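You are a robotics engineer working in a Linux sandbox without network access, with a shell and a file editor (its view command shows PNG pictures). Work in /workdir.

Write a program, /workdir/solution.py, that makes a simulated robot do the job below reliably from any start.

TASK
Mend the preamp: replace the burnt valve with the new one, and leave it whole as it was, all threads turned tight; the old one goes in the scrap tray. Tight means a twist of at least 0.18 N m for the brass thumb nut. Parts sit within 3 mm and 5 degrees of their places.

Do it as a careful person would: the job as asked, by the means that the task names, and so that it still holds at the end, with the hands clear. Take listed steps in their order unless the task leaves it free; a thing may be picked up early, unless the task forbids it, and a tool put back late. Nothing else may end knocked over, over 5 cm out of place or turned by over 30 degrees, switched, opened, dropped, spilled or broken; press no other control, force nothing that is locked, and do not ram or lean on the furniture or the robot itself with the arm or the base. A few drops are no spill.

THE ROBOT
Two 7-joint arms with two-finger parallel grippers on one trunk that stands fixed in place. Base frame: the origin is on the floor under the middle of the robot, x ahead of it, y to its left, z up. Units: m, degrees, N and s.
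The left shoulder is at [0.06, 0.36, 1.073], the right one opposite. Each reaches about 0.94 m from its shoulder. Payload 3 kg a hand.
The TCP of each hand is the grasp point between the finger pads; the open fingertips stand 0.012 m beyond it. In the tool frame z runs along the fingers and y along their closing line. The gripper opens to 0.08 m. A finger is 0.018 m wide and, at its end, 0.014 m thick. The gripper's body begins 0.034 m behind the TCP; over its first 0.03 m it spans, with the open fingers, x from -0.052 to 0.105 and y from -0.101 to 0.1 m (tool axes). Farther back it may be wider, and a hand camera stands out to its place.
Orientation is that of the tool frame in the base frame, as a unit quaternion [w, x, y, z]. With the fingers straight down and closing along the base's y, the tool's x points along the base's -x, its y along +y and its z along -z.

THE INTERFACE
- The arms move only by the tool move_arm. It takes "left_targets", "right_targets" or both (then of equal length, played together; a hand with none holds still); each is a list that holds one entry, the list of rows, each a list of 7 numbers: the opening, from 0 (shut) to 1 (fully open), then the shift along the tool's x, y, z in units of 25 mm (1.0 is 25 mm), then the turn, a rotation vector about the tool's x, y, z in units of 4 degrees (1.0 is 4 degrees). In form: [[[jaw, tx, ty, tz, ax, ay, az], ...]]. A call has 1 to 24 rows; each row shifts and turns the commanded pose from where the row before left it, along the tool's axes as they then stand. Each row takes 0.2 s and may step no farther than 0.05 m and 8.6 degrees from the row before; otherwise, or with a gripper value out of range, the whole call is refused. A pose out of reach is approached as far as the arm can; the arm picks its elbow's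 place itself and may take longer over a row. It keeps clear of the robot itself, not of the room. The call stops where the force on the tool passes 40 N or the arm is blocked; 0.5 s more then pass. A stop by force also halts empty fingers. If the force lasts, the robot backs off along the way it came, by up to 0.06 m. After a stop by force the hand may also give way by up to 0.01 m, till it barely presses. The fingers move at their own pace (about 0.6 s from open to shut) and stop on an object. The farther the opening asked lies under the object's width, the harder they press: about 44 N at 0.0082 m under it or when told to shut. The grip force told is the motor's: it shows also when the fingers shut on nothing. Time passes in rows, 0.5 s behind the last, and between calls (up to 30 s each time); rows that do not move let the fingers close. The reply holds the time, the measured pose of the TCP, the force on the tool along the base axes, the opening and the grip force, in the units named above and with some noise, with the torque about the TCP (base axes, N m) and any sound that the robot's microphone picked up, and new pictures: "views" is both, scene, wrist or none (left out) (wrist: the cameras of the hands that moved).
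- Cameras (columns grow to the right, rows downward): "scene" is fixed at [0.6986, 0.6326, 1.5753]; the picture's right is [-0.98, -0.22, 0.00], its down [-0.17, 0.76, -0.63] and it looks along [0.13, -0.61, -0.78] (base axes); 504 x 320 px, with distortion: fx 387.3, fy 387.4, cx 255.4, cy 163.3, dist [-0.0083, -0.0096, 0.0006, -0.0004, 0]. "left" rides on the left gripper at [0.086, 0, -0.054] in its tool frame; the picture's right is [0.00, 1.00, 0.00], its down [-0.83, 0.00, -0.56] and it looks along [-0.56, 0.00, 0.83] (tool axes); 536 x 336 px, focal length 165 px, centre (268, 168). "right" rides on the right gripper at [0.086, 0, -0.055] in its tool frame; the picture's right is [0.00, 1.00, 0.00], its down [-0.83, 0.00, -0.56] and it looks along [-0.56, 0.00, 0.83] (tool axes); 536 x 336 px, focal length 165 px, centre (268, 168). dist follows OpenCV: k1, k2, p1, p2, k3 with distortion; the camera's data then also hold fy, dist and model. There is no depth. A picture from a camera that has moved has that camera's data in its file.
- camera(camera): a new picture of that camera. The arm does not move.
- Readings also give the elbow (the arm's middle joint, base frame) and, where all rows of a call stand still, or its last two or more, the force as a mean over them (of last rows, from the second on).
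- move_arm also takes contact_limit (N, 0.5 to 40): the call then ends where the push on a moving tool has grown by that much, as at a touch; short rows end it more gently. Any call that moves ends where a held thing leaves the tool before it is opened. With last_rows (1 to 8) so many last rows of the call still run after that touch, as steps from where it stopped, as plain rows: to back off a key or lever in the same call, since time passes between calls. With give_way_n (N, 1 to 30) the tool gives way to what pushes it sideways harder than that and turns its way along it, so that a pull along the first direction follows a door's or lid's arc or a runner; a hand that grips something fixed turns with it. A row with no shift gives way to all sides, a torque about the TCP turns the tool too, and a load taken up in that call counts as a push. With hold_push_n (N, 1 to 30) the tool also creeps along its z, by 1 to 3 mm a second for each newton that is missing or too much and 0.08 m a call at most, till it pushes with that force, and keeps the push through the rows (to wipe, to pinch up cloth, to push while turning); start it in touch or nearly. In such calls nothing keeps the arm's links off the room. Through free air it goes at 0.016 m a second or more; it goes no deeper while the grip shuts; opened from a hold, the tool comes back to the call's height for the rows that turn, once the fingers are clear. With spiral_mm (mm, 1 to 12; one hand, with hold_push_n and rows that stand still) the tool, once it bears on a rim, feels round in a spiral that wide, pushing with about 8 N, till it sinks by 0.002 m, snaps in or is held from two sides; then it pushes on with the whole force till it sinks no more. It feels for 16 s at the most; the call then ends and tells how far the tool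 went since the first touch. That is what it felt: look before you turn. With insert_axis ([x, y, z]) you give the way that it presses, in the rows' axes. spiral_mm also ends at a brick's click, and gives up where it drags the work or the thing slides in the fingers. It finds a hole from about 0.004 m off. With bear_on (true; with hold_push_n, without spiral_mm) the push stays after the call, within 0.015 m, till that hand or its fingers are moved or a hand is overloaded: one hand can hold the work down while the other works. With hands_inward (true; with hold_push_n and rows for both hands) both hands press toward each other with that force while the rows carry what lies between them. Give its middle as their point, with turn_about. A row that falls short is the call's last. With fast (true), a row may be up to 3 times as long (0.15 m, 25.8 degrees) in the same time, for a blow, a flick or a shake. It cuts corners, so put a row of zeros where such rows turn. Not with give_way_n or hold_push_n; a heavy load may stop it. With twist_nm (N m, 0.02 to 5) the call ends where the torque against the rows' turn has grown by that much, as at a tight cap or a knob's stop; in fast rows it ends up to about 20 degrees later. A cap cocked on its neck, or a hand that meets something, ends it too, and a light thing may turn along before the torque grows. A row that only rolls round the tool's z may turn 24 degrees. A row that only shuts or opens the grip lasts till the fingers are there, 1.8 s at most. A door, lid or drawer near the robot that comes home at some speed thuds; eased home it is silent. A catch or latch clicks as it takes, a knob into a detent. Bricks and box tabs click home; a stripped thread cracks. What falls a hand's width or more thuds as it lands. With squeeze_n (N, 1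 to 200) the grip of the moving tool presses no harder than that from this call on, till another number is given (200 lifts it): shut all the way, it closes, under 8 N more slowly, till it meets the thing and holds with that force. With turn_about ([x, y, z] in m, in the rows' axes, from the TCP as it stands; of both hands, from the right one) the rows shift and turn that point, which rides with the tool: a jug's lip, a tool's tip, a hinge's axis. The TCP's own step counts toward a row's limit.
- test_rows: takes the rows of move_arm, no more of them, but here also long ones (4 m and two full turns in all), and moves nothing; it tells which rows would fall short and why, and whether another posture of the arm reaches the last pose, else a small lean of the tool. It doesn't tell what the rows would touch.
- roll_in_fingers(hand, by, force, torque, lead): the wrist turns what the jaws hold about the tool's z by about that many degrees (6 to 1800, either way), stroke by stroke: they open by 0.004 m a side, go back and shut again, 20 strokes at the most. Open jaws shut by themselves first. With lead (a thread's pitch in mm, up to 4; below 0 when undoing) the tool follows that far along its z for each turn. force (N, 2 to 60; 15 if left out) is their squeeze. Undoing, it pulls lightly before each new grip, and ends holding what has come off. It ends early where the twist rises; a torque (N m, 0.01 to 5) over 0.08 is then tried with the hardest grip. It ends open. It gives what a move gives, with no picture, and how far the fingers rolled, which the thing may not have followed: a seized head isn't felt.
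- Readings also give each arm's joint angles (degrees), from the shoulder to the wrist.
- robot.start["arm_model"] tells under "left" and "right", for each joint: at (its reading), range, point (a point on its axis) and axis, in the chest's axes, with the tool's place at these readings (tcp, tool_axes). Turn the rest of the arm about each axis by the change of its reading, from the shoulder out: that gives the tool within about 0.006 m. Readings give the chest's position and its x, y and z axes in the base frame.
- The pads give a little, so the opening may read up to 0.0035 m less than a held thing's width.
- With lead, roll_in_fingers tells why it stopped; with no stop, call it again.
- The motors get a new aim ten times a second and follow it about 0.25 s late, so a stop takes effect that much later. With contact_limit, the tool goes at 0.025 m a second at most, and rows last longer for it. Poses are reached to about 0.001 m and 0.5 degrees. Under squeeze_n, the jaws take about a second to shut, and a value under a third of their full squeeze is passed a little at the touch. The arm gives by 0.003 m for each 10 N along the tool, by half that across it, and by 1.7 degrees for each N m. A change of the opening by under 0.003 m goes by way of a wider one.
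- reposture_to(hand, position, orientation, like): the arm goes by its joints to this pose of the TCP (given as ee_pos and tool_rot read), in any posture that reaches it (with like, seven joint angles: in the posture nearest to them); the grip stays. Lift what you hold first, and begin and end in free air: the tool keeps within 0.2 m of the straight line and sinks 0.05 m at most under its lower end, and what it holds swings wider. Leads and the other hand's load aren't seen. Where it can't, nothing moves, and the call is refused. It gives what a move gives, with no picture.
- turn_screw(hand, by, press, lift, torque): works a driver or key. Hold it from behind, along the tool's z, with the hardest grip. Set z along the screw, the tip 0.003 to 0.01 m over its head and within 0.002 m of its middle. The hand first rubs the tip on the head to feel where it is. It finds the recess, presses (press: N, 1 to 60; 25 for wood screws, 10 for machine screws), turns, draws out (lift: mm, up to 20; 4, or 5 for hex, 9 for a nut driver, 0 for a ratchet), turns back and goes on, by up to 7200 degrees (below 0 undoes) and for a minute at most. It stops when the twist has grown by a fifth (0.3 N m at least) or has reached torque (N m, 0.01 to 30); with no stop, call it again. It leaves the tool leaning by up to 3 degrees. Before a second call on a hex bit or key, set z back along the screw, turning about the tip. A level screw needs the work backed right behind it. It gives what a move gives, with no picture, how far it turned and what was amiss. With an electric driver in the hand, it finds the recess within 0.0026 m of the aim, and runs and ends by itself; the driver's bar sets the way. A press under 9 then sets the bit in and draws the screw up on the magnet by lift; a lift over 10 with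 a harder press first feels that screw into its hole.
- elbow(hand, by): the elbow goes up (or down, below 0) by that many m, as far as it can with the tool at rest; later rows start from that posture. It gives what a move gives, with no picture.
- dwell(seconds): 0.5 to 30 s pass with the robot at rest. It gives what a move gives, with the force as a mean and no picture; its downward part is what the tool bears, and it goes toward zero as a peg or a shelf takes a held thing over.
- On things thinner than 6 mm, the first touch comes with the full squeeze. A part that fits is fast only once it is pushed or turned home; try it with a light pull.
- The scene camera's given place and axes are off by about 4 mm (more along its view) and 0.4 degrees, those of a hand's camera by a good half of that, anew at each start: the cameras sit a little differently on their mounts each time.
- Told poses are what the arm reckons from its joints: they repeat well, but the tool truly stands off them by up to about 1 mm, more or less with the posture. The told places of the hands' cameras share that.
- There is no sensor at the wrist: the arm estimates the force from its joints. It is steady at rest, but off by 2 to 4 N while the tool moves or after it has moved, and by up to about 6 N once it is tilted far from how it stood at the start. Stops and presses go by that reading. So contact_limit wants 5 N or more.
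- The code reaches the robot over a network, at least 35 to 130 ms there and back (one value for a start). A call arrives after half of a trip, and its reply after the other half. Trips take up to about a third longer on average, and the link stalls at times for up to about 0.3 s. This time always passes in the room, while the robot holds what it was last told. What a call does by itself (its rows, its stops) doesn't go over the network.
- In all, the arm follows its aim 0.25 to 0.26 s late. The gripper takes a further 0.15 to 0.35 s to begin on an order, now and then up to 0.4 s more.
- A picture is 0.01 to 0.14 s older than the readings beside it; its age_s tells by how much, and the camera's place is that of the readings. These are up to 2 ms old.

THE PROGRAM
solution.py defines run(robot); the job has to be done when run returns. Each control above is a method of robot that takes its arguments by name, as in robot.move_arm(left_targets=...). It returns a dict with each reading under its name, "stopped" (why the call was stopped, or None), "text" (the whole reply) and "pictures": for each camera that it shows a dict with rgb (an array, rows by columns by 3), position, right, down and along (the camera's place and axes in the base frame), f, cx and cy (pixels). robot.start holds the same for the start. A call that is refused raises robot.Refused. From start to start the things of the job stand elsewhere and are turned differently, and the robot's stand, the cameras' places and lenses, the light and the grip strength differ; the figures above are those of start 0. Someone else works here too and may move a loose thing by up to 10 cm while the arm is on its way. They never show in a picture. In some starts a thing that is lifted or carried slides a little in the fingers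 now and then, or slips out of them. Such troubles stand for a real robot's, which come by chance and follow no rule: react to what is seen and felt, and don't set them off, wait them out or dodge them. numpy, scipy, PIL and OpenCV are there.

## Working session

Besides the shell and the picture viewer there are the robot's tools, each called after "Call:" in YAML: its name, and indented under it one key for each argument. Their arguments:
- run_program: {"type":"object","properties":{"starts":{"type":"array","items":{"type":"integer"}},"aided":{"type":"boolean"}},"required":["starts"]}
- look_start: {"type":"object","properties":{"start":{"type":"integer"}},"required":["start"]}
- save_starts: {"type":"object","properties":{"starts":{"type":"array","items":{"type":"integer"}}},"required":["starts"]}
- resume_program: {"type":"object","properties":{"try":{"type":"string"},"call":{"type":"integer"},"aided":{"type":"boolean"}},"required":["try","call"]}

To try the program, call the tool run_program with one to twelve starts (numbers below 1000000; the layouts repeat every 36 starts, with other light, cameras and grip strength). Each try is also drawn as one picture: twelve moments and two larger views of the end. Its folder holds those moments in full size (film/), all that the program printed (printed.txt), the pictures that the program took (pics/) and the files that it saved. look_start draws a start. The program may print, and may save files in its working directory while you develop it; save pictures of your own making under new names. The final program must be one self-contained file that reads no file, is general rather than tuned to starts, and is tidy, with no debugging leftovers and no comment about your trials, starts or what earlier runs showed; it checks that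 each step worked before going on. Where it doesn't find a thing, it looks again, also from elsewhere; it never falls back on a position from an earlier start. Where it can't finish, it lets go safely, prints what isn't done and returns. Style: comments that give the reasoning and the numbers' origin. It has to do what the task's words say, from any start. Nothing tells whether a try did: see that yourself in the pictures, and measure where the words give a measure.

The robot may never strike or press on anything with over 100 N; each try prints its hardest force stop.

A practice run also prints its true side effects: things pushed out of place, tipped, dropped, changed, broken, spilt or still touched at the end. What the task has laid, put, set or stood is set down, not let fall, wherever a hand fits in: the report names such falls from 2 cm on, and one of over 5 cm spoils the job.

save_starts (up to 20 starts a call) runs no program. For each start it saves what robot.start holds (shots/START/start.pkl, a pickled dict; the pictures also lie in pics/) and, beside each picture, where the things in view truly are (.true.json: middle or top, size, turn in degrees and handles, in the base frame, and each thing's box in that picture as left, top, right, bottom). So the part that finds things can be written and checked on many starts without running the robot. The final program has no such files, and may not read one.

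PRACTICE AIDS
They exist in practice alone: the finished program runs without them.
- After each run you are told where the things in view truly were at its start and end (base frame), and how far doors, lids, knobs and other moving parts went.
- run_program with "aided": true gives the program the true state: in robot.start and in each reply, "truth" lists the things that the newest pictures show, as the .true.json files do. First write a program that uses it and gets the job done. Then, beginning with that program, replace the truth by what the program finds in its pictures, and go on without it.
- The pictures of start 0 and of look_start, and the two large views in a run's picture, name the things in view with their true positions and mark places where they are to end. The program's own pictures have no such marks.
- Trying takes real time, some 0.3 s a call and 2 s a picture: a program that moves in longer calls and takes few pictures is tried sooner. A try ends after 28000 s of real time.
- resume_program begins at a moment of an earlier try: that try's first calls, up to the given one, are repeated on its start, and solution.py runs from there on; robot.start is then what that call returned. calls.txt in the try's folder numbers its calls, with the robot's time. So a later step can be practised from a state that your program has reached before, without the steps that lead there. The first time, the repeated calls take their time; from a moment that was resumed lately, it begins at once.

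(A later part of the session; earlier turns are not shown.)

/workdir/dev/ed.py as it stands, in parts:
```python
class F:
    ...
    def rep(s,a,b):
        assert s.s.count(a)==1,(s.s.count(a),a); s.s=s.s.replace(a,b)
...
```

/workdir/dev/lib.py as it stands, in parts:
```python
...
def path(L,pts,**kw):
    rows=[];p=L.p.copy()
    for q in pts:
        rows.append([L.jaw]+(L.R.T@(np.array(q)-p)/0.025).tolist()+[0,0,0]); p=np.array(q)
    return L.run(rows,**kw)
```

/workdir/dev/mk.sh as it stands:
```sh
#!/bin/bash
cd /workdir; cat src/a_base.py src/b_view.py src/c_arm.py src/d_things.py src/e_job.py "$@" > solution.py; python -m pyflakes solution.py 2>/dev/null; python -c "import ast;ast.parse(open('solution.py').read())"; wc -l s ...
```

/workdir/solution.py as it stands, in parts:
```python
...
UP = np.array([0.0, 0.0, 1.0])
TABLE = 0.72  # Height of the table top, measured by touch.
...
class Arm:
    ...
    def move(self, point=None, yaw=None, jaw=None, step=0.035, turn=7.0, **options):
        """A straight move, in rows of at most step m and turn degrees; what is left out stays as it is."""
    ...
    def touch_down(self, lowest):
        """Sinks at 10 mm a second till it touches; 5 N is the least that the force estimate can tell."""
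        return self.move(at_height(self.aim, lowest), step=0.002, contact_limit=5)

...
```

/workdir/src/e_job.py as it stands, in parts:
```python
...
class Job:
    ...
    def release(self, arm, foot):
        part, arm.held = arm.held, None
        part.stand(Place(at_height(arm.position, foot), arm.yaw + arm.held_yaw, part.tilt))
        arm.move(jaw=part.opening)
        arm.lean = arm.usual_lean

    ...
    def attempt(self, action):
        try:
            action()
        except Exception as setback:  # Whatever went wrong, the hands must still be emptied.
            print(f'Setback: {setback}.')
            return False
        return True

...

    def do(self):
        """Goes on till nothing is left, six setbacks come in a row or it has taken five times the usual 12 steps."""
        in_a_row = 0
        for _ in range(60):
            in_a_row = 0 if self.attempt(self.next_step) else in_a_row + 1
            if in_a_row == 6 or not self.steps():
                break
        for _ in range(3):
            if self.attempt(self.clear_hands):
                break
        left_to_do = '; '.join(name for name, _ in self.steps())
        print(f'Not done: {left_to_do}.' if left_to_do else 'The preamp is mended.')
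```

Call:
run_program:
  starts: [133,134,135,136,137,138,139,140,141,142]
  aided: true

```text
start 133: the program ran to its end; ended at 1145 s after 490 calls; force stops 0; side effects: none; picture: runs/050_start133/film.png
truly, at the start (base frame, m): preamp middle [0.799, 0.111, 0.777], turned -77.0 degrees; valve cage middle [0.761, 0.123, 0.811], turned -77.0 degrees; new valve middle [0.813, 0.363, 0.75], turned -84.0 degrees; valve shield can middle [0.761, 0.123, 0.807], turned -77.0 degrees; brass thumb nut middle [0.746, 0.187, 0.787], turned -77.0 degrees; brass thumb nut middle [0.776, 0.059, 0.787], turned -77.0 degrees; scrap tray top [0.799, -0.178, 0.724], turned -122.0 degrees; preamp level knob middle [0.738, 0.012, 0.747], turned to 83.0 degrees (shut 0.0, open 300.0); scrap tray middle [0.799, -0.178, 0.734], turned -122.0 degrees; preamp bass knob middle [0.727, 0.056, 0.747], turned to 65.0 degrees (shut 0.0, open 300.0); preamp gain knob middle [0.717, 0.099, 0.747], turned to 47.0 degrees (shut 0.0, open 300.0)
truly, at the end (base frame, m): preamp middle [0.797, 0.111, 0.777], turned -76.0 degrees; valve cage middle [0.76, 0.123, 0.811], turned -76.0 degrees; valve shield can middle [0.759, 0.123, 0.807], turned -76.0 degrees; brass thumb nut middle [0.743, 0.187, 0.787], turned -68.0 degrees; brass thumb nut middle [0.774, 0.059, 0.787], turned -81.0 degrees; burnt valve middle [0.799, -0.179, 0.749], turned -105.0 degrees; scrap tray top [0.799, -0.178, 0.724], turned -122.0 degrees; spare valve tray middle [0.813, 0.363, 0.729], turned -84.0 degrees; preamp gain knob middle [0.715, 0.099, 0.747], turned to 47.0 degrees (shut 0.0, open 300.0)
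truly, parts that move: preamp level knob turns from 0 (shut) to 300 (open) degrees: 83 at the start, 83 to 83 on the way, 83 at the end; preamp bass knob turns from 0 (shut) to 300 (open) degrees: 65 at the start, 65 to 65 on the way, 65 at the end; preamp gain knob turns from 0 (shut) to 300 (open) degrees: 47 at the start, 47 to 47 on the way, 47 at the end
The preamp is mended.
t 1144.6 calls 490 cpu [6. 6.]

start 134: the program ran to its end; ended at 1342 s after 579 calls; force stops 1, the hardest at 40 N; side effects: none; picture: runs/050_start134/film.png
truly, at the start (base frame, m): preamp middle [0.782, 0.084, 0.777], turned -92.0 degrees; valve cage middle [0.748, 0.105, 0.811], turned -92.0 degrees; new valve middle [0.807, 0.343, 0.75], turned -88.0 degrees; valve shield can middle [0.748, 0.105, 0.807], turned -92.0 degrees; brass thumb nut middle [0.751, 0.171, 0.787], turned -92.0 degrees; brass thumb nut middle [0.746, 0.039, 0.787], turned -92.0 degrees; scrap tray top [0.795, -0.187, 0.724], turned -70.0 degrees; preamp level knob middle [0.696, 0.005, 0.747], turned to 83.0 degrees (shut 0.0, open 300.0); preamp bass knob middle [0.698, 0.05, 0.747], turned to 65.0 degrees (shut 0.0, open 300.0); scrap tray middle [0.795, -0.187, 0.734], turned -70.0 degrees; preamp gain knob middle [0.7, 0.095, 0.747], turned to 47.0 degrees (shut 0.0, open 300.0)
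truly, at the end (base frame, m): preamp middle [0.781, 0.083, 0.777], turned -92.0 degrees; valve cage middle [0.747, 0.103, 0.811], turned -92.0 degrees; valve shield can middle [0.748, 0.104, 0.807], turned -94.0 degrees; brass thumb nut middle [0.751, 0.17, 0.787], turned -10.0 degrees; brass thumb nut middle [0.746, 0.038, 0.787], turned -142.0 degrees; burnt valve middle [0.796, -0.187, 0.749], turned -90.0 degrees; scrap tray top [0.795, -0.187, 0.724], turned -70.0 degrees; spare valve tray middle [0.807, 0.343, 0.729], turned -88.0 degrees; preamp gain knob middle [0.699, 0.094, 0.747], turned to 47.0 degrees (shut 0.0, open 300.0)
truly, parts that move: preamp level knob turns from 0 (shut) to 300 (open) degrees: 83 at the start, 83 to 83 on the way, 83 at the end; preamp bass knob turns from 0 (shut) to 300 (open) degrees: 65 at the start, 65 to 65 on the way, 65 at the end; preamp gain knob turns from 0 (shut) to 300 (open) degrees: 47 at the start, 47 to 47 on the way, 47 at the end
n 51 Setback: the brass thumb nut slipped out of the fingers.
DROP brass thumb nut n 52 hand [0.7424 0.1841 0.8301] thumbnut[0.789,0.172,0.784]y-130.0t180 thumbnut[0.746,0.04,0.787]y-92.0t0
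MOVED brass thumb nut [0.7425 0.184  0.776 ] -> [0.7819 0.1753 0.776 ] n66 wanted=True true [0.78  0.174 0.72 ]
n 89 Setback: the fingers lost the brass thumb nut.
n 303 Setback: the valve shield can hangs too low or askew in the fingers.
The preamp is mended.
t 1342.2 calls 579 cpu [ 8. 79.]

start 135: the program ran to its end; ended at 1089 s after 450 calls; force stops 0; side effects: none; picture: runs/050_start135/film.png
truly, at the start (base frame, m): preamp middle [0.788, 0.08, 0.777], turned -83.0 degrees; valve cage middle [0.751, 0.095, 0.811], turned -83.0 degrees; new valve middle [0.804, 0.312, 0.75], turned -120.0 degrees; valve shield can middle [0.751, 0.095, 0.807], turned -83.0 degrees; brass thumb nut middle [0.744, 0.161, 0.787], turned -83.0 degrees; brass thumb nut middle [0.759, 0.03, 0.787], turned -83.0 degrees; scrap tray top [0.817, -0.143, 0.724], turned -89.0 degrees; preamp level knob middle [0.716, -0.012, 0.747], turned to 83.0 degrees (shut 0.0, open 300.0); preamp bass knob middle [0.71, 0.032, 0.747], turned to 65.0 degrees (shut 0.0, open 300.0); preamp gain knob middle [0.705, 0.077, 0.747], turned to 47.0 degrees (shut 0.0, open 300.0); spare valve tray middle [0.804, 0.312, 0.729], turned -120.0 degrees; scrap tray middle [0.817, -0.143, 0.734], turned -89.0 degrees
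truly, at the end (base frame, m): preamp middle [0.79, 0.08, 0.777], turned -83.0 degrees; valve cage middle [0.754, 0.096, 0.811], turned -83.0 degrees; valve shield can middle [0.754, 0.095, 0.807], turned -83.0 degrees; brass thumb nut middle [0.746, 0.161, 0.787], turned -80.0 degrees; brass thumb nut middle [0.761, 0.03, 0.787], turned -89.0 degrees; burnt valve middle [0.817, -0.143, 0.749], turned -75.0 degrees; scrap tray top [0.817, -0.143, 0.724], turned -89.0 degrees; spare valve tray middle [0.804, 0.312, 0.729], turned -120.0 degrees; preamp gain knob middle [0.707, 0.077, 0.747], turned to 47.0 degrees (shut 0.0, open 300.0)
truly, parts that move: preamp level knob turns from 0 (shut) to 300 (open) degrees: 83 at the start, 83 to 83 on the way, 83 at the end; preamp bass knob turns from 0 (shut) to 300 (open) degrees: 65 at the start, 65 to 65 on the way, 65 at the end; preamp gain knob turns from 0 (shut) to 300 (open) degrees: 47 at the start, 47 to 47 on the way, 47 at the end
The preamp is mended.
t 1088.8 calls 450 cpu [8. 6.]

start 136: the program ran to its end; ended at 1111 s after 436 calls; force stops 0; side effects: none; picture: runs/050_start136/film.png
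truly, at the start (base frame, m): preamp middle [0.788, 0.096, 0.777], turned -102.0 degrees; valve cage middle [0.759, 0.123, 0.811], turned -102.0 degrees; new valve middle [0.827, 0.322, 0.75], turned -116.0 degrees; valve shield can middle [0.759, 0.123, 0.807], turned -102.0 degrees; brass thumb nut middle [0.772, 0.187, 0.787], turned -102.0 degrees; brass thumb nut middle [0.745, 0.058, 0.787], turned -102.0 degrees; scrap tray top [0.799, -0.157, 0.724], turned -95.0 degrees; preamp gain knob middle [0.709, 0.12, 0.747], turned to 47.0 degrees (shut 0.0, open 300.0); preamp level knob middle [0.691, 0.032, 0.747], turned to 83.0 degrees (shut 0.0, open 300.0); preamp bass knob middle [0.7, 0.076, 0.747], turned to 65.0 degrees (shut 0.0, open 300.0); spare valve tray middle [0.827, 0.322, 0.729], turned -116.0 degrees
truly, at the end (base frame, m): preamp middle [0.79, 0.095, 0.777], turned -102.0 degrees; valve cage middle [0.761, 0.121, 0.811], turned -102.0 degrees; valve shield can middle [0.761, 0.122, 0.807], turned -102.0 degrees; brass thumb nut middle [0.775, 0.187, 0.787], turned -94.0 degrees; brass thumb nut middle [0.747, 0.058, 0.787], turned -1.0 degrees; burnt valve middle [0.799, -0.157, 0.749], turned -90.0 degrees; scrap tray top [0.799, -0.157, 0.724], turned -95.0 degrees; spare valve tray middle [0.827, 0.322, 0.729], turned -116.0 degrees; preamp gain knob middle [0.711, 0.12, 0.747], turned to 47.0 degrees (shut 0.0, open 300.0); preamp bass knob middle [0.702, 0.076, 0.747], turned to 65.0 degrees (shut 0.0, open 300.0)
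truly, parts that move: preamp gain knob turns from 0 (shut) to 300 (open) degrees: 47 at the start, 47 to 47 on the way, 47 at the end; preamp level knob turns from 0 (shut) to 300 (open) degrees: 83 at the start, 83 to 83 on the way, 83 at the end; preamp bass knob turns from 0 (shut) to 300 (open) degrees: 65 at the start, 65 to 65 on the way, 65 at the end
The preamp is mended.
t 1111.4 calls 436 cpu [5. 7.]

start 137: the program ran to its end; ended at 1073 s after 428 calls; force stops 0; side effects: none; picture: runs/050_start137/film.png
truly, at the start (base frame, m): preamp middle [0.8, 0.09, 0.777], turned -105.0 degrees; valve cage middle [0.772, 0.118, 0.811], turned -105.0 degrees; new valve middle [0.799, 0.326, 0.75], turned -78.0 degrees; valve shield can middle [0.772, 0.118, 0.807], turned -105.0 degrees; brass thumb nut middle [0.789, 0.182, 0.787], turned -105.0 degrees; brass thumb nut middle [0.755, 0.054, 0.787], turned -105.0 degrees; scrap tray top [0.809, -0.154, 0.724], turned -99.0 degrees; preamp level knob middle [0.699, 0.032, 0.747], turned to 83.0 degrees (shut 0.0, open 300.0); preamp bass knob middle [0.71, 0.075, 0.747], turned to 65.0 degrees (shut 0.0, open 300.0); scrap tray middle [0.809, -0.154, 0.734], turned -99.0 degrees
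truly, at the end (base frame, m): preamp middle [0.801, 0.089, 0.777], turned -105.0 degrees; valve cage middle [0.773, 0.117, 0.811], turned -105.0 degrees; valve shield can middle [0.773, 0.117, 0.807], turned -105.0 degrees; brass thumb nut middle [0.791, 0.181, 0.787], turned -107.0 degrees; brass thumb nut middle [0.756, 0.054, 0.787], turned -138.0 degrees; burnt valve middle [0.81, -0.155, 0.749], turned -76.0 degrees; scrap tray top [0.809, -0.154, 0.724], turned -99.0 degrees; spare valve tray middle [0.8, 0.325, 0.729], turned -78.0 degrees; preamp gain knob middle [0.724, 0.118, 0.747], turned to 47.0 degrees (shut 0.0, open 300.0); preamp bass knob middle [0.712, 0.074, 0.747], turned to 65.0 degrees (shut 0.0, open 300.0)
truly, parts that move: preamp level knob turns from 0 (shut) to 300 (open) degrees: 83 at the start, 83 to 83 on the way, 83 at the end; preamp bass knob turns from 0 (shut) to 300 (open) degrees: 65 at the start, 65 to 65 on the way, 65 at the end; preamp gain knob turns from 0 (shut) to 300 (open) degrees: 47 at the start, 47 to 47 on the way, 47 at the end
The preamp is mended.
t 1073.2 calls 428 cpu [5. 6.]

start 138: the program ran to its end; ended at 1103 s after 456 calls; force stops 0; side effects: none; picture: runs/050_start138/film.png
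truly, at the start (base frame, m): preamp middle [0.799, 0.099, 0.777], turned -86.0 degrees; valve cage middle [0.763, 0.116, 0.811], turned -86.0 degrees; new valve middle [0.792, 0.325, 0.75], turned -105.0 degrees; valve shield can middle [0.763, 0.116, 0.807], turned -86.0 degrees; brass thumb nut middle [0.758, 0.182, 0.787], turned -86.0 degrees; brass thumb nut middle [0.769, 0.05, 0.787], turned -86.0 degrees; scrap tray top [0.797, -0.176, 0.724], turned -91.0 degrees; scrap tray middle [0.797, -0.176, 0.734], turned -91.0 degrees; preamp level knob middle [0.723, 0.01, 0.747], turned to 83.0 degrees (shut 0.0, open 300.0)
truly, at the end (base frame, m): preamp middle [0.801, 0.098, 0.777], turned -85.0 degrees; valve cage middle [0.764, 0.116, 0.811], turned -86.0 degrees; valve shield can middle [0.765, 0.116, 0.807], turned -86.0 degrees; brass thumb nut middle [0.76, 0.182, 0.787], turned -81.0 degrees; brass thumb nut middle [0.77, 0.05, 0.787], turned -88.0 degrees; burnt valve middle [0.798, -0.173, 0.749], turned -90.0 degrees; scrap tray top [0.797, -0.176, 0.724], turned -91.0 degrees; spare valve tray middle [0.792, 0.326, 0.729], turned -105.0 degrees; preamp gain knob middle [0.718, 0.099, 0.747], turned to 47.0 degrees (shut 0.0, open 300.0)
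truly, parts that move: preamp level knob turns from 0 (shut) to 300 (open) degrees: 83 at the start, 83 to 83 on the way, 83 at the end; preamp bass knob turns from 0 (shut) to 300 (open) degrees: 65 at the start, 65 to 65 on the way, 65 at the end; preamp gain knob turns from 0 (shut) to 300 (open) degrees: 47 at the start, 47 to 47 on the way, 47 at the end
n 377 Setback: the fingers missed the brass thumb nut.
MOVED brass thumb nut [0.6231 0.3011 0.72  ] -> [0.6193 0.2027 0.72  ] n383 wanted=True true [0.618 0.203 0.72 ]
The preamp is mended.
t 1102.9 calls 456 cpu [5. 7.]

start 139: the program ran to its end; ended at 1109 s after 460 calls; force stops 0; side effects: none; picture: runs/050_start139/film.png
truly, at the start (base frame, m): preamp middle [0.785, 0.089, 0.777], turned -93.0 degrees; valve cage middle [0.753, 0.111, 0.811], turned -93.0 degrees; new valve middle [0.799, 0.333, 0.75], turned -92.0 degrees; valve shield can middle [0.753, 0.111, 0.807], turned -93.0 degrees; brass thumb nut middle [0.756, 0.177, 0.787], turned -93.0 degrees; brass thumb nut middle [0.749, 0.045, 0.787], turned -93.0 degrees; scrap tray top [0.797, -0.148, 0.724], turned -75.0 degrees; preamp level knob middle [0.699, 0.012, 0.747], turned to 83.0 degrees (shut 0.0, open 300.0); scrap tray middle [0.797, -0.148, 0.734], turned -75.0 degrees; preamp bass knob middle [0.701, 0.056, 0.747], turned to 65.0 degrees (shut 0.0, open 300.0); preamp gain knob middle [0.704, 0.101, 0.747], turned to 47.0 degrees (shut 0.0, open 300.0)
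truly, at the end (base frame, m): preamp middle [0.787, 0.088, 0.777], turned -93.0 degrees; valve cage middle [0.755, 0.109, 0.811], turned -93.0 degrees; valve shield can middle [0.755, 0.11, 0.807], turned -93.0 degrees; brass thumb nut middle [0.758, 0.176, 0.787], turned -87.0 degrees; brass thumb nut middle [0.751, 0.044, 0.787], turned -84.0 degrees; burnt valve middle [0.797, -0.148, 0.749], turned -76.0 degrees; scrap tray top [0.797, -0.148, 0.724], turned -75.0 degrees; spare valve tray middle [0.799, 0.332, 0.729], turned -92.0 degrees; preamp gain knob middle [0.706, 0.1, 0.747], turned to 47.0 degrees (shut 0.0, open 300.0)
truly, parts that move: preamp level knob turns from 0 (shut) to 300 (open) degrees: 83 at the start, 83 to 83 on the way, 83 at the end; preamp bass knob turns from 0 (shut) to 300 (open) degrees: 65 at the start, 65 to 65 on the way, 65 at the end; preamp gain knob turns from 0 (shut) to 300 (open) degrees: 47 at the start, 47 to 47 on the way, 47 at the end
The preamp is mended.
t 1108.7 calls 460 cpu [6. 5.]

start 140: the program ran to its end; ended at 1158 s after 484 calls; force stops 0; side effects: none; picture: runs/050_start140/film.png
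truly, at the start (base frame, m): preamp middle [0.802, 0.102, 0.777], turned -110.0 degrees; valve cage middle [0.777, 0.132, 0.811], turned -110.0 degrees; new valve middle [0.807, 0.325, 0.75], turned -97.0 degrees; valve shield can middle [0.777, 0.132, 0.807], turned -110.0 degrees; brass thumb nut middle [0.8, 0.194, 0.787], turned -110.0 degrees; brass thumb nut middle [0.754, 0.07, 0.787], turned -110.0 degrees; scrap tray top [0.814, -0.17, 0.724], turned -102.0 degrees; scrap tray middle [0.814, -0.17, 0.734], turned -102.0 degrees; preamp gain knob middle [0.727, 0.137, 0.747], turned to 47.0 degrees (shut 0.0, open 300.0); preamp bass knob middle [0.712, 0.095, 0.747], turned to 65.0 degrees (shut 0.0, open 300.0); preamp level knob middle [0.696, 0.053, 0.747], turned to 83.0 degrees (shut 0.0, open 300.0)
truly, at the end (base frame, m): preamp middle [0.803, 0.102, 0.777], turned -111.0 degrees; valve cage middle [0.779, 0.133, 0.811], turned -111.0 degrees; valve shield can middle [0.779, 0.132, 0.807], turned -111.0 degrees; brass thumb nut middle [0.802, 0.194, 0.787], turned -105.0 degrees; brass thumb nut middle [0.755, 0.071, 0.787], turned 63.0 degrees; burnt valve middle [0.814, -0.171, 0.749], turned -90.0 degrees; scrap tray top [0.814, -0.17, 0.724], turned -102.0 degrees; spare valve tray middle [0.807, 0.325, 0.729], turned -97.0 degrees; preamp gain knob middle [0.729, 0.138, 0.747], turned to 47.0 degrees (shut 0.0, open 300.0); preamp bass knob middle [0.713, 0.096, 0.747], turned to 65.0 degrees (shut 0.0, open 300.0)
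truly, parts that move: preamp gain knob turns from 0 (shut) to 300 (open) degrees: 47 at the start, 47 to 47 on the way, 47 at the end; preamp bass knob turns from 0 (shut) to 300 (open) degrees: 65 at the start, 65 to 65 on the way, 65 at the end; preamp level knob turns from 0 (shut) to 300 (open) degrees: 83 at the start, 83 to 83 on the way, 83 at the end
n 299 Setback: the brass thumb nut slipped out of the fingers.
DROP brass thumb nut n 300 hand [0.6456 0.0124 0.7599] thumbnut[0.62,0.3,0.728]y23.0t0 thumbnut[0.636,0.019,0.73]y-143.0t50
The preamp is mended.
t 1157.4 calls 484 cpu [ 5. 19.]

start 141: the program ran to its end; ended at 1194 s after 520 calls; force stops 0; side effects: none; picture: runs/050_start141/film.png
truly, at the start (base frame, m): preamp middle [0.783, 0.085, 0.777], turned -74.0 degrees; valve cage middle [0.745, 0.095, 0.811], turned -74.0 degrees; new valve middle [0.808, 0.322, 0.75], turned -81.0 degrees; valve shield can middle [0.745, 0.095, 0.807], turned -74.0 degrees; brass thumb nut middle [0.727, 0.159, 0.787], turned -74.0 degrees; brass thumb nut middle [0.763, 0.032, 0.787], turned -74.0 degrees; scrap tray top [0.803, -0.146, 0.724], turned -102.0 degrees; preamp level knob middle [0.726, -0.016, 0.747], turned to 83.0 degrees (shut 0.0, open 300.0); preamp bass knob middle [0.714, 0.027, 0.747], turned to 65.0 degrees (shut 0.0, open 300.0); preamp gain knob middle [0.702, 0.07, 0.747], turned to 47.0 degrees (shut 0.0, open 300.0); scrap tray middle [0.803, -0.146, 0.734], turned -102.0 degrees
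truly, at the end (base frame, m): preamp middle [0.783, 0.084, 0.777], turned -74.0 degrees; valve cage middle [0.746, 0.095, 0.811], turned -74.0 degrees; valve shield can middle [0.745, 0.093, 0.807], turned -74.0 degrees; brass thumb nut middle [0.727, 0.157, 0.787], turned -66.0 degrees; brass thumb nut middle [0.763, 0.03, 0.787], turned 8.0 degrees; burnt valve middle [0.803, -0.142, 0.749], turned -75.0 degrees; scrap tray top [0.803, -0.146, 0.724], turned -102.0 degrees; spare valve tray middle [0.808, 0.322, 0.729], turned -81.0 degrees
truly, parts that move: preamp level knob turns from 0 (shut) to 300 (open) degrees: 83 at the start, 83 to 83 on the way, 83 at the end; preamp bass knob turns from 0 (shut) to 300 (open) degrees: 65 at the start, 65 to 65 on the way, 65 at the end; preamp gain knob turns from 0 (shut) to 300 (open) degrees: 47 at the start, 47 to 47 on the way, 47 at the end
The preamp is mended.
t 1194.3 calls 520 cpu [9. 7.]

start 142: the program ran to its end; ended at 1102 s after 458 calls; force stops 0; side effects: none; picture: runs/050_start142/film.png
truly, at the start (base frame, m): preamp middle [0.785, 0.101, 0.777], turned -94.0 degrees; valve cage middle [0.752, 0.123, 0.811], turned -94.0 degrees; new valve middle [0.821, 0.34, 0.75], turned -104.0 degrees; valve shield can middle [0.752, 0.123, 0.807], turned -94.0 degrees; brass thumb nut middle [0.757, 0.189, 0.787], turned -94.0 degrees; brass thumb nut middle [0.748, 0.058, 0.787], turned -94.0 degrees; scrap tray top [0.825, -0.123, 0.724], turned -100.0 degrees; preamp gain knob middle [0.703, 0.114, 0.747], turned to 47.0 degrees (shut 0.0, open 300.0); preamp bass knob middle [0.7, 0.07, 0.747], turned to 65.0 degrees (shut 0.0, open 300.0); spare valve tray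 middle [0.821, 0.34, 0.729], turned -104.0 degrees
truly, at the end (base frame, m): preamp middle [0.786, 0.102, 0.777], turned -94.0 degrees; valve cage middle [0.753, 0.125, 0.811], turned -94.0 degrees; valve shield can middle [0.754, 0.124, 0.807], turned -94.0 degrees; brass thumb nut middle [0.758, 0.19, 0.787], turned -89.0 degrees; brass thumb nut middle [0.749, 0.058, 0.787], turned -88.0 degrees; burnt valve middle [0.825, -0.121, 0.749], turned -60.0 degrees; scrap tray top [0.825, -0.123, 0.724], turned -100.0 degrees; spare valve tray middle [0.821, 0.34, 0.729], turned -104.0 degrees; preamp gain knob middle [0.705, 0.115, 0.747], turned to 47.0 degrees (shut 0.0, open 300.0); preamp bass knob middle [0.701, 0.07, 0.747], turned to 65.0 degrees (shut 0.0, open 300.0)
truly, parts that move: preamp gain knob turns from 0 (shut) to 300 (open) degrees: 47 at the start, 47 to 47 on the way, 47 at the end; preamp bass knob turns from 0 (shut) to 300 (open) degrees: 65 at the start, 65 to 65 on the way, 65 at the end; preamp level knob turns from 0 (shut) to 300 (open) degrees: 83 at the start, 83 to 83 on the way, 83 at the end
The preamp is mended.
t 1101.9 calls 458 cpu [7. 6.]
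```

```bash
cd /workdir; cat dev/lg.sh; dev/lg.sh 050_start134 45 110 | cut -c1-260
```

```text
#!/bin/bash
# lg.sh run from to [names regex for TRUE lines]
awk -v a=$2 -v b=$3 '($1=="=="&&on)||($1+0>=a&&$1+0<=b){print; on=1} $1+0>b{exit}' /workdir/runs/$1/log.txt | python3 -c "
import sys,re
pat=sys.argv[1]
for l in sys.stdin:
    l=l.strip()
    if ' TRUE ' in l:
        w=l.split(); l=' '.join(w[:2]+[x for x in w[2:] if re.search(pat,x)])
    l=re.sub(r'stopped in row (\d+) of (\d+)[^:]*: ',r'STOP\1/\2 ',l); l=l.replace('the force on the tool changed by as much as was asked','touch').split('; the commanded')[0]
    l=l.replace(\"'contact_limit'\",'cl').replace(\"'hold_push_n'\",'hp').replace(\"'spiral_mm'\",'sp').replace(\"'twist_nm'\",'tw').replace(', ',',').replace('  ',' '); l=re.sub(r'(?<![0-9])0\.','.',l); l=re.sub(r'stopped in row (\d+) .(left|right) hand.: ',r'STOP\1 ',l)
    print(l[:190])
" "${4:-.}"
45 t164 l n21 [.7512 .1744 .8033] y-69.9 g.0251/33 F[-6.8,1.2,1.5] Tz-.04  d[-1.8 .9 .3]
46 t173 l n21 [.7513 .1743 .8032] y-70.0 g.0251/33 F[-5.7,1.9,-.6] Tz.01  d[-1.7 .8 .2]
47 t181 l n21 [.7514 .1745 .8043] y-70.3 g.0251/33 F[-8.8,1.9,2.7] Tz.02  d[-1.6 1.  1.3]
48 t190 l n21 [.752 .1739 .8037] y-70.0 g.0251/33 F[-8.6,.2,1.9] Tz-.06  d[-1.  .4 .7]
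49 t193 l n10 {cl: 6} [.7525 .1738 .8132] y-70.2 g.0248/33 F[-.2,-.7,-1.1] Tz.02  d[-.5 .3 .2]
50 t194 l n1 [.7531 .1743 .83 ] y-70.0 g.0181/0 F[-.8,-1.0,-1.9] Tz.07  d[ .1 .8 -. ]
51 t195 l n2 [.7424 .1841 .8301] y-64.7 g.0/26 F[-.1,-2.5,-.7] Tz-.02 STOP2 the held thing left the tool
== SETBACK 51 the brass thumb nut slipped out of the fingers
== ['take off the brass thumb nut'] 51 194.7
52 TRUE preamp[.782,.084,.777]y-92.0t0 valvecage[.749,.106,.811]y-92.0t0 newvalve[.807,.343,.75]y-88.0t0 shielcan[.749,.106,.807]y-92.0t0 thumbnut[.789,.172,.784]y-130.0t180 thumbnut[.746,.0
53 t196 l n1 [.7425 .184 .8301] y-64.7 g.0464/0 F[-.4,-2.0,-.3] Tz-.04  d[ .1 -.1 . ]
54 t197 l n2 [.7421 .1845 .8762] y-64.7 g.0464/0 F[-2.3,-1.5,-1.1] Tz.05  d[-.3 .4 .2]
55 t200 l n9 [.751 .1081 .8754] y-1.8 g.0365/0 F[-.7,.9,-1.6] Tz.02  d[ .6 .6 -.6]
56 t200 l n1 [.7508 .1075 .8756] y-2.1 g.0365/0 F[-1.4,.1,-1.4] Tz-.01  d[ .4 -. -.4]
57 TRUE preamp[.782,.084,.777]y-92.0t0 valvecage[.749,.106,.811]y-92.0t0 newvalve[.807,.343,.75]y-88.0t0 shielcan[.749,.106,.807]y-92.0t0 thumbnut[.789,.172,.784]y-130.0t180 thumbnut[.746,.0
57 SEE preamp (array([.7503,.1075,.776 ]),-2.3,0,.95) err[.6 2.4] dy-.3 cpu.0
58 t204 l n13 [.7531 .1735 .8757] y-92.3 g.0365/0 F[-3.7,-1.3,.5] Tz-.01  d[ .1 . -.3]
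59 t204 l n2 [.753 .1729 .831 ] y-92.2 g.0365/0 F[-1.5,-1.7,.0] Tz-.05  d[ . -.6 -. ]
60 t206 l n6 {cl: 8} [.7532 .1729 .8045] y-92.2 g.0362/0 F[-3.2,.0,2.8] Tz.11  d[ .2 -.6 1.5]
61 t207 l n1 {cl: 8} [.7531 .173 .8043] y-92.3 g.0362/0 F[-2.6,-.6,5.7] Tz.05  d[ .1 -.5 1.3]
62 t208 l n1 [.7544 .1738 .8063] y-92.3 g.0/24 F[-.1,.8,8.9] Tz.05  d[1.4 .3 3.3]
63 t210 l n1 [.7542 .1738 .8059] y-92.3 g.0359/0 F[-1.3,-.2,-.8] Tz.1  d[1.2 .3 2.9]
64 t211 l n3 [.7529 .1738 .8621] y-92.3 g.0359/0 F[-1.2,-.3,-1.0] Tz.03  d[-.1 .3 -1.9]
65 t213 l n6 [.7395 .1883 .8624] y-54.7 g.0459/0 F[-.7,-.9,.0] Tz.07  d[-.1 .2 -1.6]
66 TRUE preamp[.782,.084,.777]y-92.0t0 valvecage[.749,.106,.811]y-92.0t0 newvalve[.807,.343,.75]y-88.0t0 shielcan[.749,.106,.807]y-92.0t0 thumbnut[.78,.174,.784]y-130.0t180 thumbnut[.746,.04
66 SEE brass thumb nut (array([.7819,.1753,.776 ]),-64.7,None,.76) err[1.9 1.3] dy.0 cpu7.0
67 t221 l n1 [.7391 .1886 .8742] y-54.9 g.0459/0 F[-.9,-.9,-.4] Tz-.12  d[-.5 .5 -1.8]
68 t223 l n8 [.7817 .1756 .8737] y-.1 g.0459/0 F[-2.2,-1.6,-.5] Tz.01  d[-.2 .3 -2.3]
69 TRUE preamp[.782,.084,.777]y-92.0t0 valvecage[.749,.106,.811]y-92.0t0 newvalve[.807,.343,.75]y-88.0t0 shielcan[.749,.106,.807]y-92.0t0 thumbnut[.78,.174,.784]y-130.0t180 thumbnut[.746,.04
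69 SEE brass thumb nut (array([.7785,.1755,.776 ]),3.1,None,.8) err[-1.5 1.5] dy-.2 cpu14.1
70 t238 l n1 [.7785 .1762 .8744] y-.3 g.0459/0 F[-2.1,-1.3,-1.5] Tz-.03  d[ .  .7 -1.6]
71 TRUE preamp[.782,.084,.777]y-92.0t0 valvecage[.749,.106,.811]y-92.0t0 newvalve[.807,.343,.75]y-88.0t0 shielcan[.749,.106,.807]y-92.0t0 thumbnut[.78,.174,.784]y-130.0t180 thumbnut[.746,.04
71 SEE brass thumb nut (array([.7818,.1759,.776 ]),3.1,None,.8) err[1.8 1.9] dy.0 cpu7.0
72 t247 l n3 [.7497 .1084 .8738] y-2.3 g.0359/0 F[.4,.1,-1.0] Tz-.03  d[-.6 .9 -2.2]
73 TRUE preamp[.782,.084,.777]y-92.0t0 valvecage[.749,.106,.811]y-92.0t0 newvalve[.807,.343,.75]y-88.0t0 shielcan[.749,.106,.807]y-92.0t0 thumbnut[.78,.174,.784]y-130.0t180 thumbnut[.746,.04
73 SEE preamp (array([.7505,.1074,.776 ]),-2.2,0,.96) err[.8 2.3] dy-.2 cpu.0
74 t250 l n13 [.7477 .0419 .874 ] y87.9 g.0359/0 F[-1.2,-.6,-.2] Tz.0  d[-.3 .4 -2. ]
75 t251 l n1 [.7478 .0417 .8625] y87.7 g.0359/0 F[-1.9,-1.1,.0] Tz-.14  d[-.2 .2 -1.5]
76 t254 l n13 {cl: 8} [.7472 .0419 .8024] y87.7 g.0359/0 F[-1.5,-.3,1.8] Tz.0  d[-.8 .4 -.6]
77 t255 l n1 {cl: 8} [.7476 .0416 .8022] y87.7 g.0359/0 F[-3.0,1.2,1.3] Tz.01  d[-.4 .1 -.8]
78 t256 l n1 [.7467 .0417 .8022] y87.7 g.0251/34 F[-4.5,.0,.5] Tz-.03  d[-1.3 .2 -.8]
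79 t258 l n6 [.7465 .0412 .8032] y109.8 g.0248/33 F[-8.8,1.2,4.6] Tz-.06  d[-1.5 -.3 .2]
80 t266 l n21 [.7462 .042 .8029] y109.3 g.0251/33 F[-9.2,.2,4.0] Tz-.05  d[-1.8 .5 -.1]
81 t274 l n21 [.7462 .0419 .803 ] y109.6 g.0251/33 F[-9.8,-.3,6.7] Tz.08  d[-1.8 .4 . ]
82 t283 l n21 [.7461 .0422 .8028] y109.3 g.0251/33 F[-8.4,1.9,5.1] Tz-.01  d[-1.9 .7 -.2]
83 t292 l n21 [.7462 .0418 .8029] y109.6 g.0251/33 F[-9.9,2.9,6.5] Tz-.14  d[-1.8 .3 -.1]
84 t300 l n21 [.7461 .0419 .8028] y109.5 g.0251/34 F[-7.3,3.4,4.2] Tz-.02  d[-1.9 .4 -.2]
85 t308 l n21 [.7461 .0419 .8029] y109.5 g.0251/33 F[-10.7,.7,4.9] Tz.03  d[-1.9 .4 -.1]
86 t317 l n21 [.7465 .0412 .8032] y109.3 g.0248/33 F[-10.7,-.9,5.7] Tz-.04  d[-1.5 -.3 .2]
87 t325 l n21 [.7459 .0419 .8029] y109.8 g.0246/33 F[-7.6,2.7,4.2] Tz-.06  d[-2.1 .4 -.1]
88 t334 l n21 [.746 .0416 .803 ] y109.5 g.0235/33 F[-8.4,-.7,5.5] Tz-.01  d[-2.  .1 . ]
89 t336 l n21 [.7478 .0416 .803 ] y91.0 g.0316/0 F[-1.3,.0,-1.6] Tz-.02 STOP3 the force on the tool passed its limit at 40 N (the readings are from after the  d[-.2 .1 . ]
== SETBACK 89 the fingers lost the brass thumb nut
== ['take the fallen brass thumb nut off the deck'] 89 335.6
90 t337 l n1 [.7477 .0413 .8033] y91.5 g.0416/0 F[-2.4,-1.1,-1.4] Tz-.1  d[-.1 -.3 .3]
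91 t338 l n3 [.7477 .0413 .8747] y91.3 g.0416/0 F[-1.9,.3,-.5] Tz-.07  d[-.1 -.3 -1.3]
92 t341 l n13 [.7813 .176 .8759] y.2 g.0464/0 F[-1.9,-.4,-1.5] Tz-.02  d[-.5 .1 -.1]
93 TRUE preamp[.782,.084,.777]y-92.0t0 valvecage[.749,.106,.811]y-92.0t0 newvalve[.807,.343,.75]y-88.0t0 shielcan[.749,.106,.807]y-92.0t0 thumbnut[.779,.174,.784]y-130.0t180 thumbnut[.746,.0
93 SEE brass thumb nut (array([.7781,.1752,.776 ]),3.4,None,.74) err[-.9 1.2] dy.3 cpu7.6
94 t350 l n4 [.7499 .1084 .8757] y-1.7 g.0365/0 F[-.5,-1.1,-1.2] Tz-.04  d[-.6 1. -.3]
95 TRUE preamp[.782,.084,.777]y-92.0t0 valvecage[.749,.106,.811]y-92.0t0 newvalve[.807,.343,.75]y-88.0t0 shielcan[.749,.106,.807]y-92.0t0 thumbnut[.779,.174,.784]y-130.0t180 thumbnut[.746,.0
95 SEE preamp (array([.7509,.1069,.776 ]),-2.4,0,.85) err[1.2 1.8] dy-.4 cpu.0
96 t354 l n13 [.7481 .041 .8754] y88.4 g.0365/0 F[-3.5,-.1,-.4] Tz.03  d[-.  . -.6]
97 t354 l n1 [.748 .0408 .8639] y88.1 g.0365/0 F[-2.2,-.5,-1.9] Tz-.01  d[-.1 -.2 -.1]
98 t358 l n13 {cl: 8} [.748 .0404 .8031] y88.1 g.0365/0 F[-.9,-.7,1.5] Tz-.12  d[-.1 -.6 .1]
99 t358 l n1 {cl: 8} [.7482 .0416 .8032] y87.6 g.0365/0 F[-1.1,-2.0,.4] Tz-.01  d[.1 .6 .2]
100 t360 l n1 [.7468 .0418 .8031] y87.5 g.0251/34 F[-4.8,-.1,.7] Tz-.06  d[-1.3 .8 .1]
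101 t361 l n6 [.7462 .0415 .8032] y109.7 g.0251/33 F[-11.7,1.2,2.8] Tz-.07  d[-1.9 .5 .2]
102 t370 l n21 [.7464 .0413 .8035] y109.7 g.0251/32 F[-9.2,3.4,2.5] Tz-.01  d[-1.7 .3 .5]
103 t377 l n21 [.7463 .0412 .8031] y109.5 g.0251/33 F[-12.0,1.6,3.4] Tz.07  d[-1.8 .2 .1]
104 t384 l n21 [.7462 .0418 .8033] y109.5 g.0235/33 F[-11.7,3.2,4.6] Tz.02  d[-1.9 .8 .3]
105 t393 l n21 [.7463 .0413 .8031] y109.5 g.0235/33 F[-6.0,-.9,1.0] Tz.1  d[-1.8 .3 .1]
106 t401 l n21 [.7464 .0412 .8032] y109.6 g.0235/33 F[-10.5,2.5,2.7] Tz-.04  d[-1.7 .2 .2]
107 t410 l n21 [.7462 .0416 .803 ] y110.0 g.0235/33 F[-12.8,2.5,2.6] Tz-.06  d[-1.9 .6 . ]
108 t418 l n21 [.7464 .0419 .803 ] y109.7 g.0235/33 F[-8.1,.5,1.9] Tz.0  d[-1.7 .9 . ]
109 t421 l n10 {cl: 6} [.7482 .0417 .8125] y109.8 g.0235/33 F[-1.4,-.5,-2.1] Tz.01  d[ .1 .7 -.5]
110 t422 l n2 [.7481 .0411 .8447] y110.0 g.0235/33 F[-1.2,-1.2,-1.2] Tz-.06  d[-.  .1 -.3]
```

View /workdir/runs/050_start134/film.png

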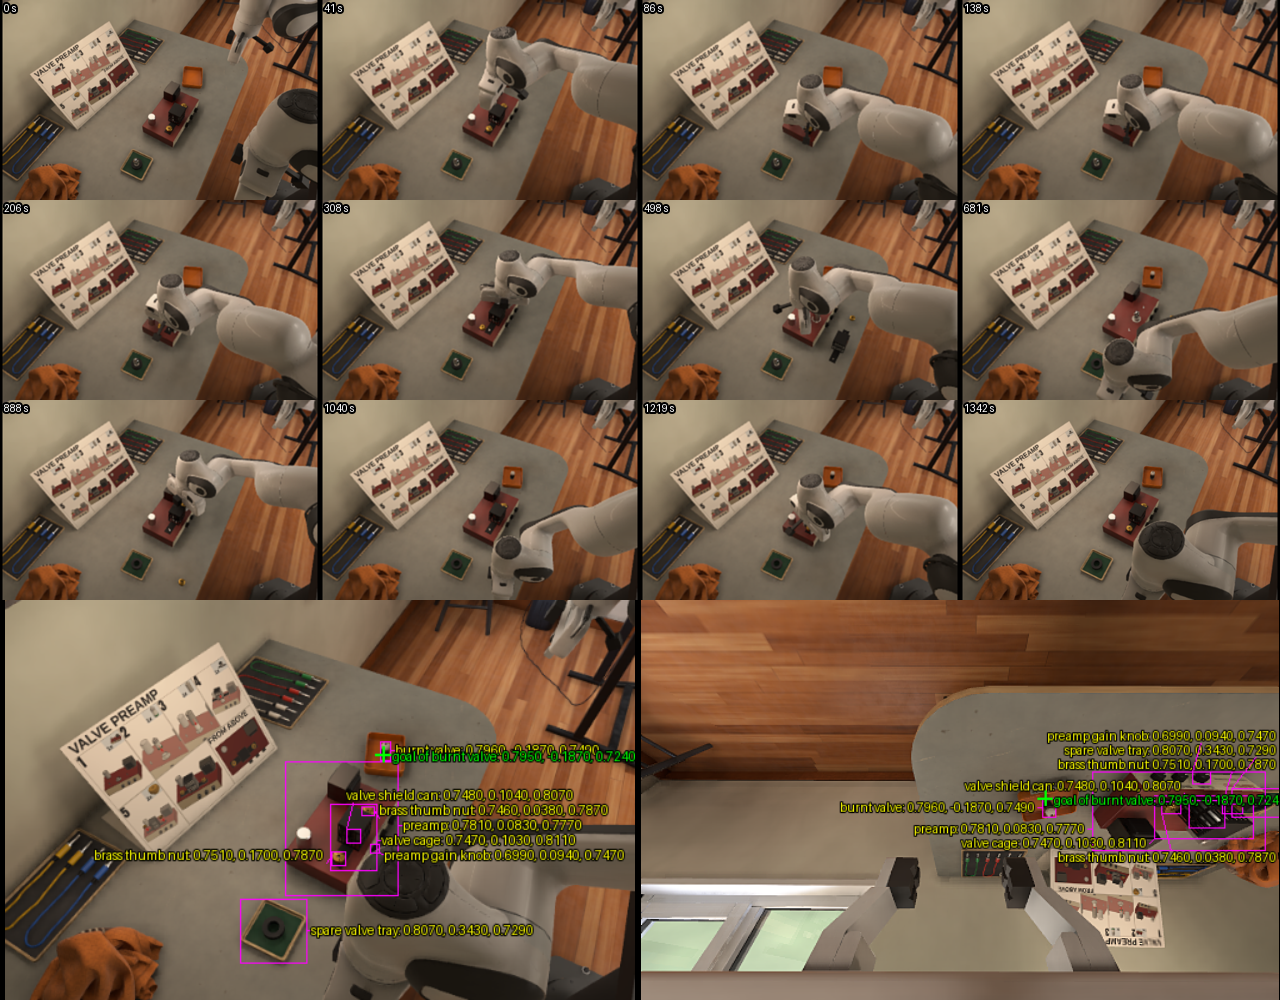

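```bash
cd /workdir; cp -r src src_v6; cat dev/ed.py | head -30; python - <<'E'
import sys; sys.path.insert(0,'dev')
from ed import F
with F('e_job.py') as f:
    f.rep('''    def do(self):
''','''    def let_go(self):
        """The last resort: a part that could not be parked is lowered onto whatever lies under it."""
        for arm in (self.right, self.left):
            if arm.held:
                arm.touch_down(TABLE + 0.012)
                self.release(arm, arm.position[2] - arm.held.grip)
                arm.move(arm.aim + 0.08 * UP, step=0.01)

    def do(self):
''')
    f.rep('''        for _ in range(3):
            if self.attempt(self.clear_hands):
                break
''','''        if not any(self.attempt(self.clear_hands) for _ in range(3)):
            self.attempt(self.let_go)
''')
E
dev/mk.sh src/f_run.py; awk 'length>120' solution.py; tail -32 solution.py; grep -nE "open\(|pickle|truth|print\(" solution.py
```

```text
class F:
    def __init__(s,p): s.p='/workdir/src/'+p; s.s=open(s.p).read()
    def sub(s,a,b,new):
        assert s.s.count(a)==1,(s.s.count(a),a); i=s.s.index(a); j=s.s.index(b,i+1) if b else len(s.s); s.s=s.s[:i]+new+s.s[j:]
    def rep(s,a,b):
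        assert s.s.count(a)==1,(s.s.count(a),a); s.s=s.s.replace(a,b)
    def __enter__(s): return s
    def __exit__(s,e,*a):
        if not e: open(s.p,'w').write(s.s)
1240 solution.py
    def next_step(self):
        self.recover()
        for _, action in self.steps()[:1]:
            action()

    def clear_hands(self):
        self.recover()
        self.rest(self.left)

    def let_go(self):
        """The last resort: a part that could not be parked is lowered onto whatever lies under it."""
        for arm in (self.right, self.left):
            if arm.held:
                arm.touch_down(TABLE + 0.012)
                self.release(arm, arm.position[2] - arm.held.grip)
                arm.move(arm.aim + 0.08 * UP, step=0.01)

    def do(self):
        """Goes on till nothing is left, six setbacks come in a row or it has taken five times the usual 12 steps."""
        in_a_row = 0
        for _ in range(60):
            in_a_row = 0 if self.attempt(self.next_step) else in_a_row + 1
            if in_a_row == 6 or not self.steps():
                break
        if not any(self.attempt(self.clear_hands) for _ in range(3)):
            self.attempt(self.let_go)
        left_to_do = '; '.join(name for name, _ in self.steps())
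        print(f'Not done: {left_to_do}.' if left_to_do else 'The preamp is mended.')


def run(robot):
    Job(robot).do()
1205:            print(f'Setback: {setback}.')
1236:        print(f'Not done: {left_to_do}.' if left_to_do else 'The preamp is mended.')
```

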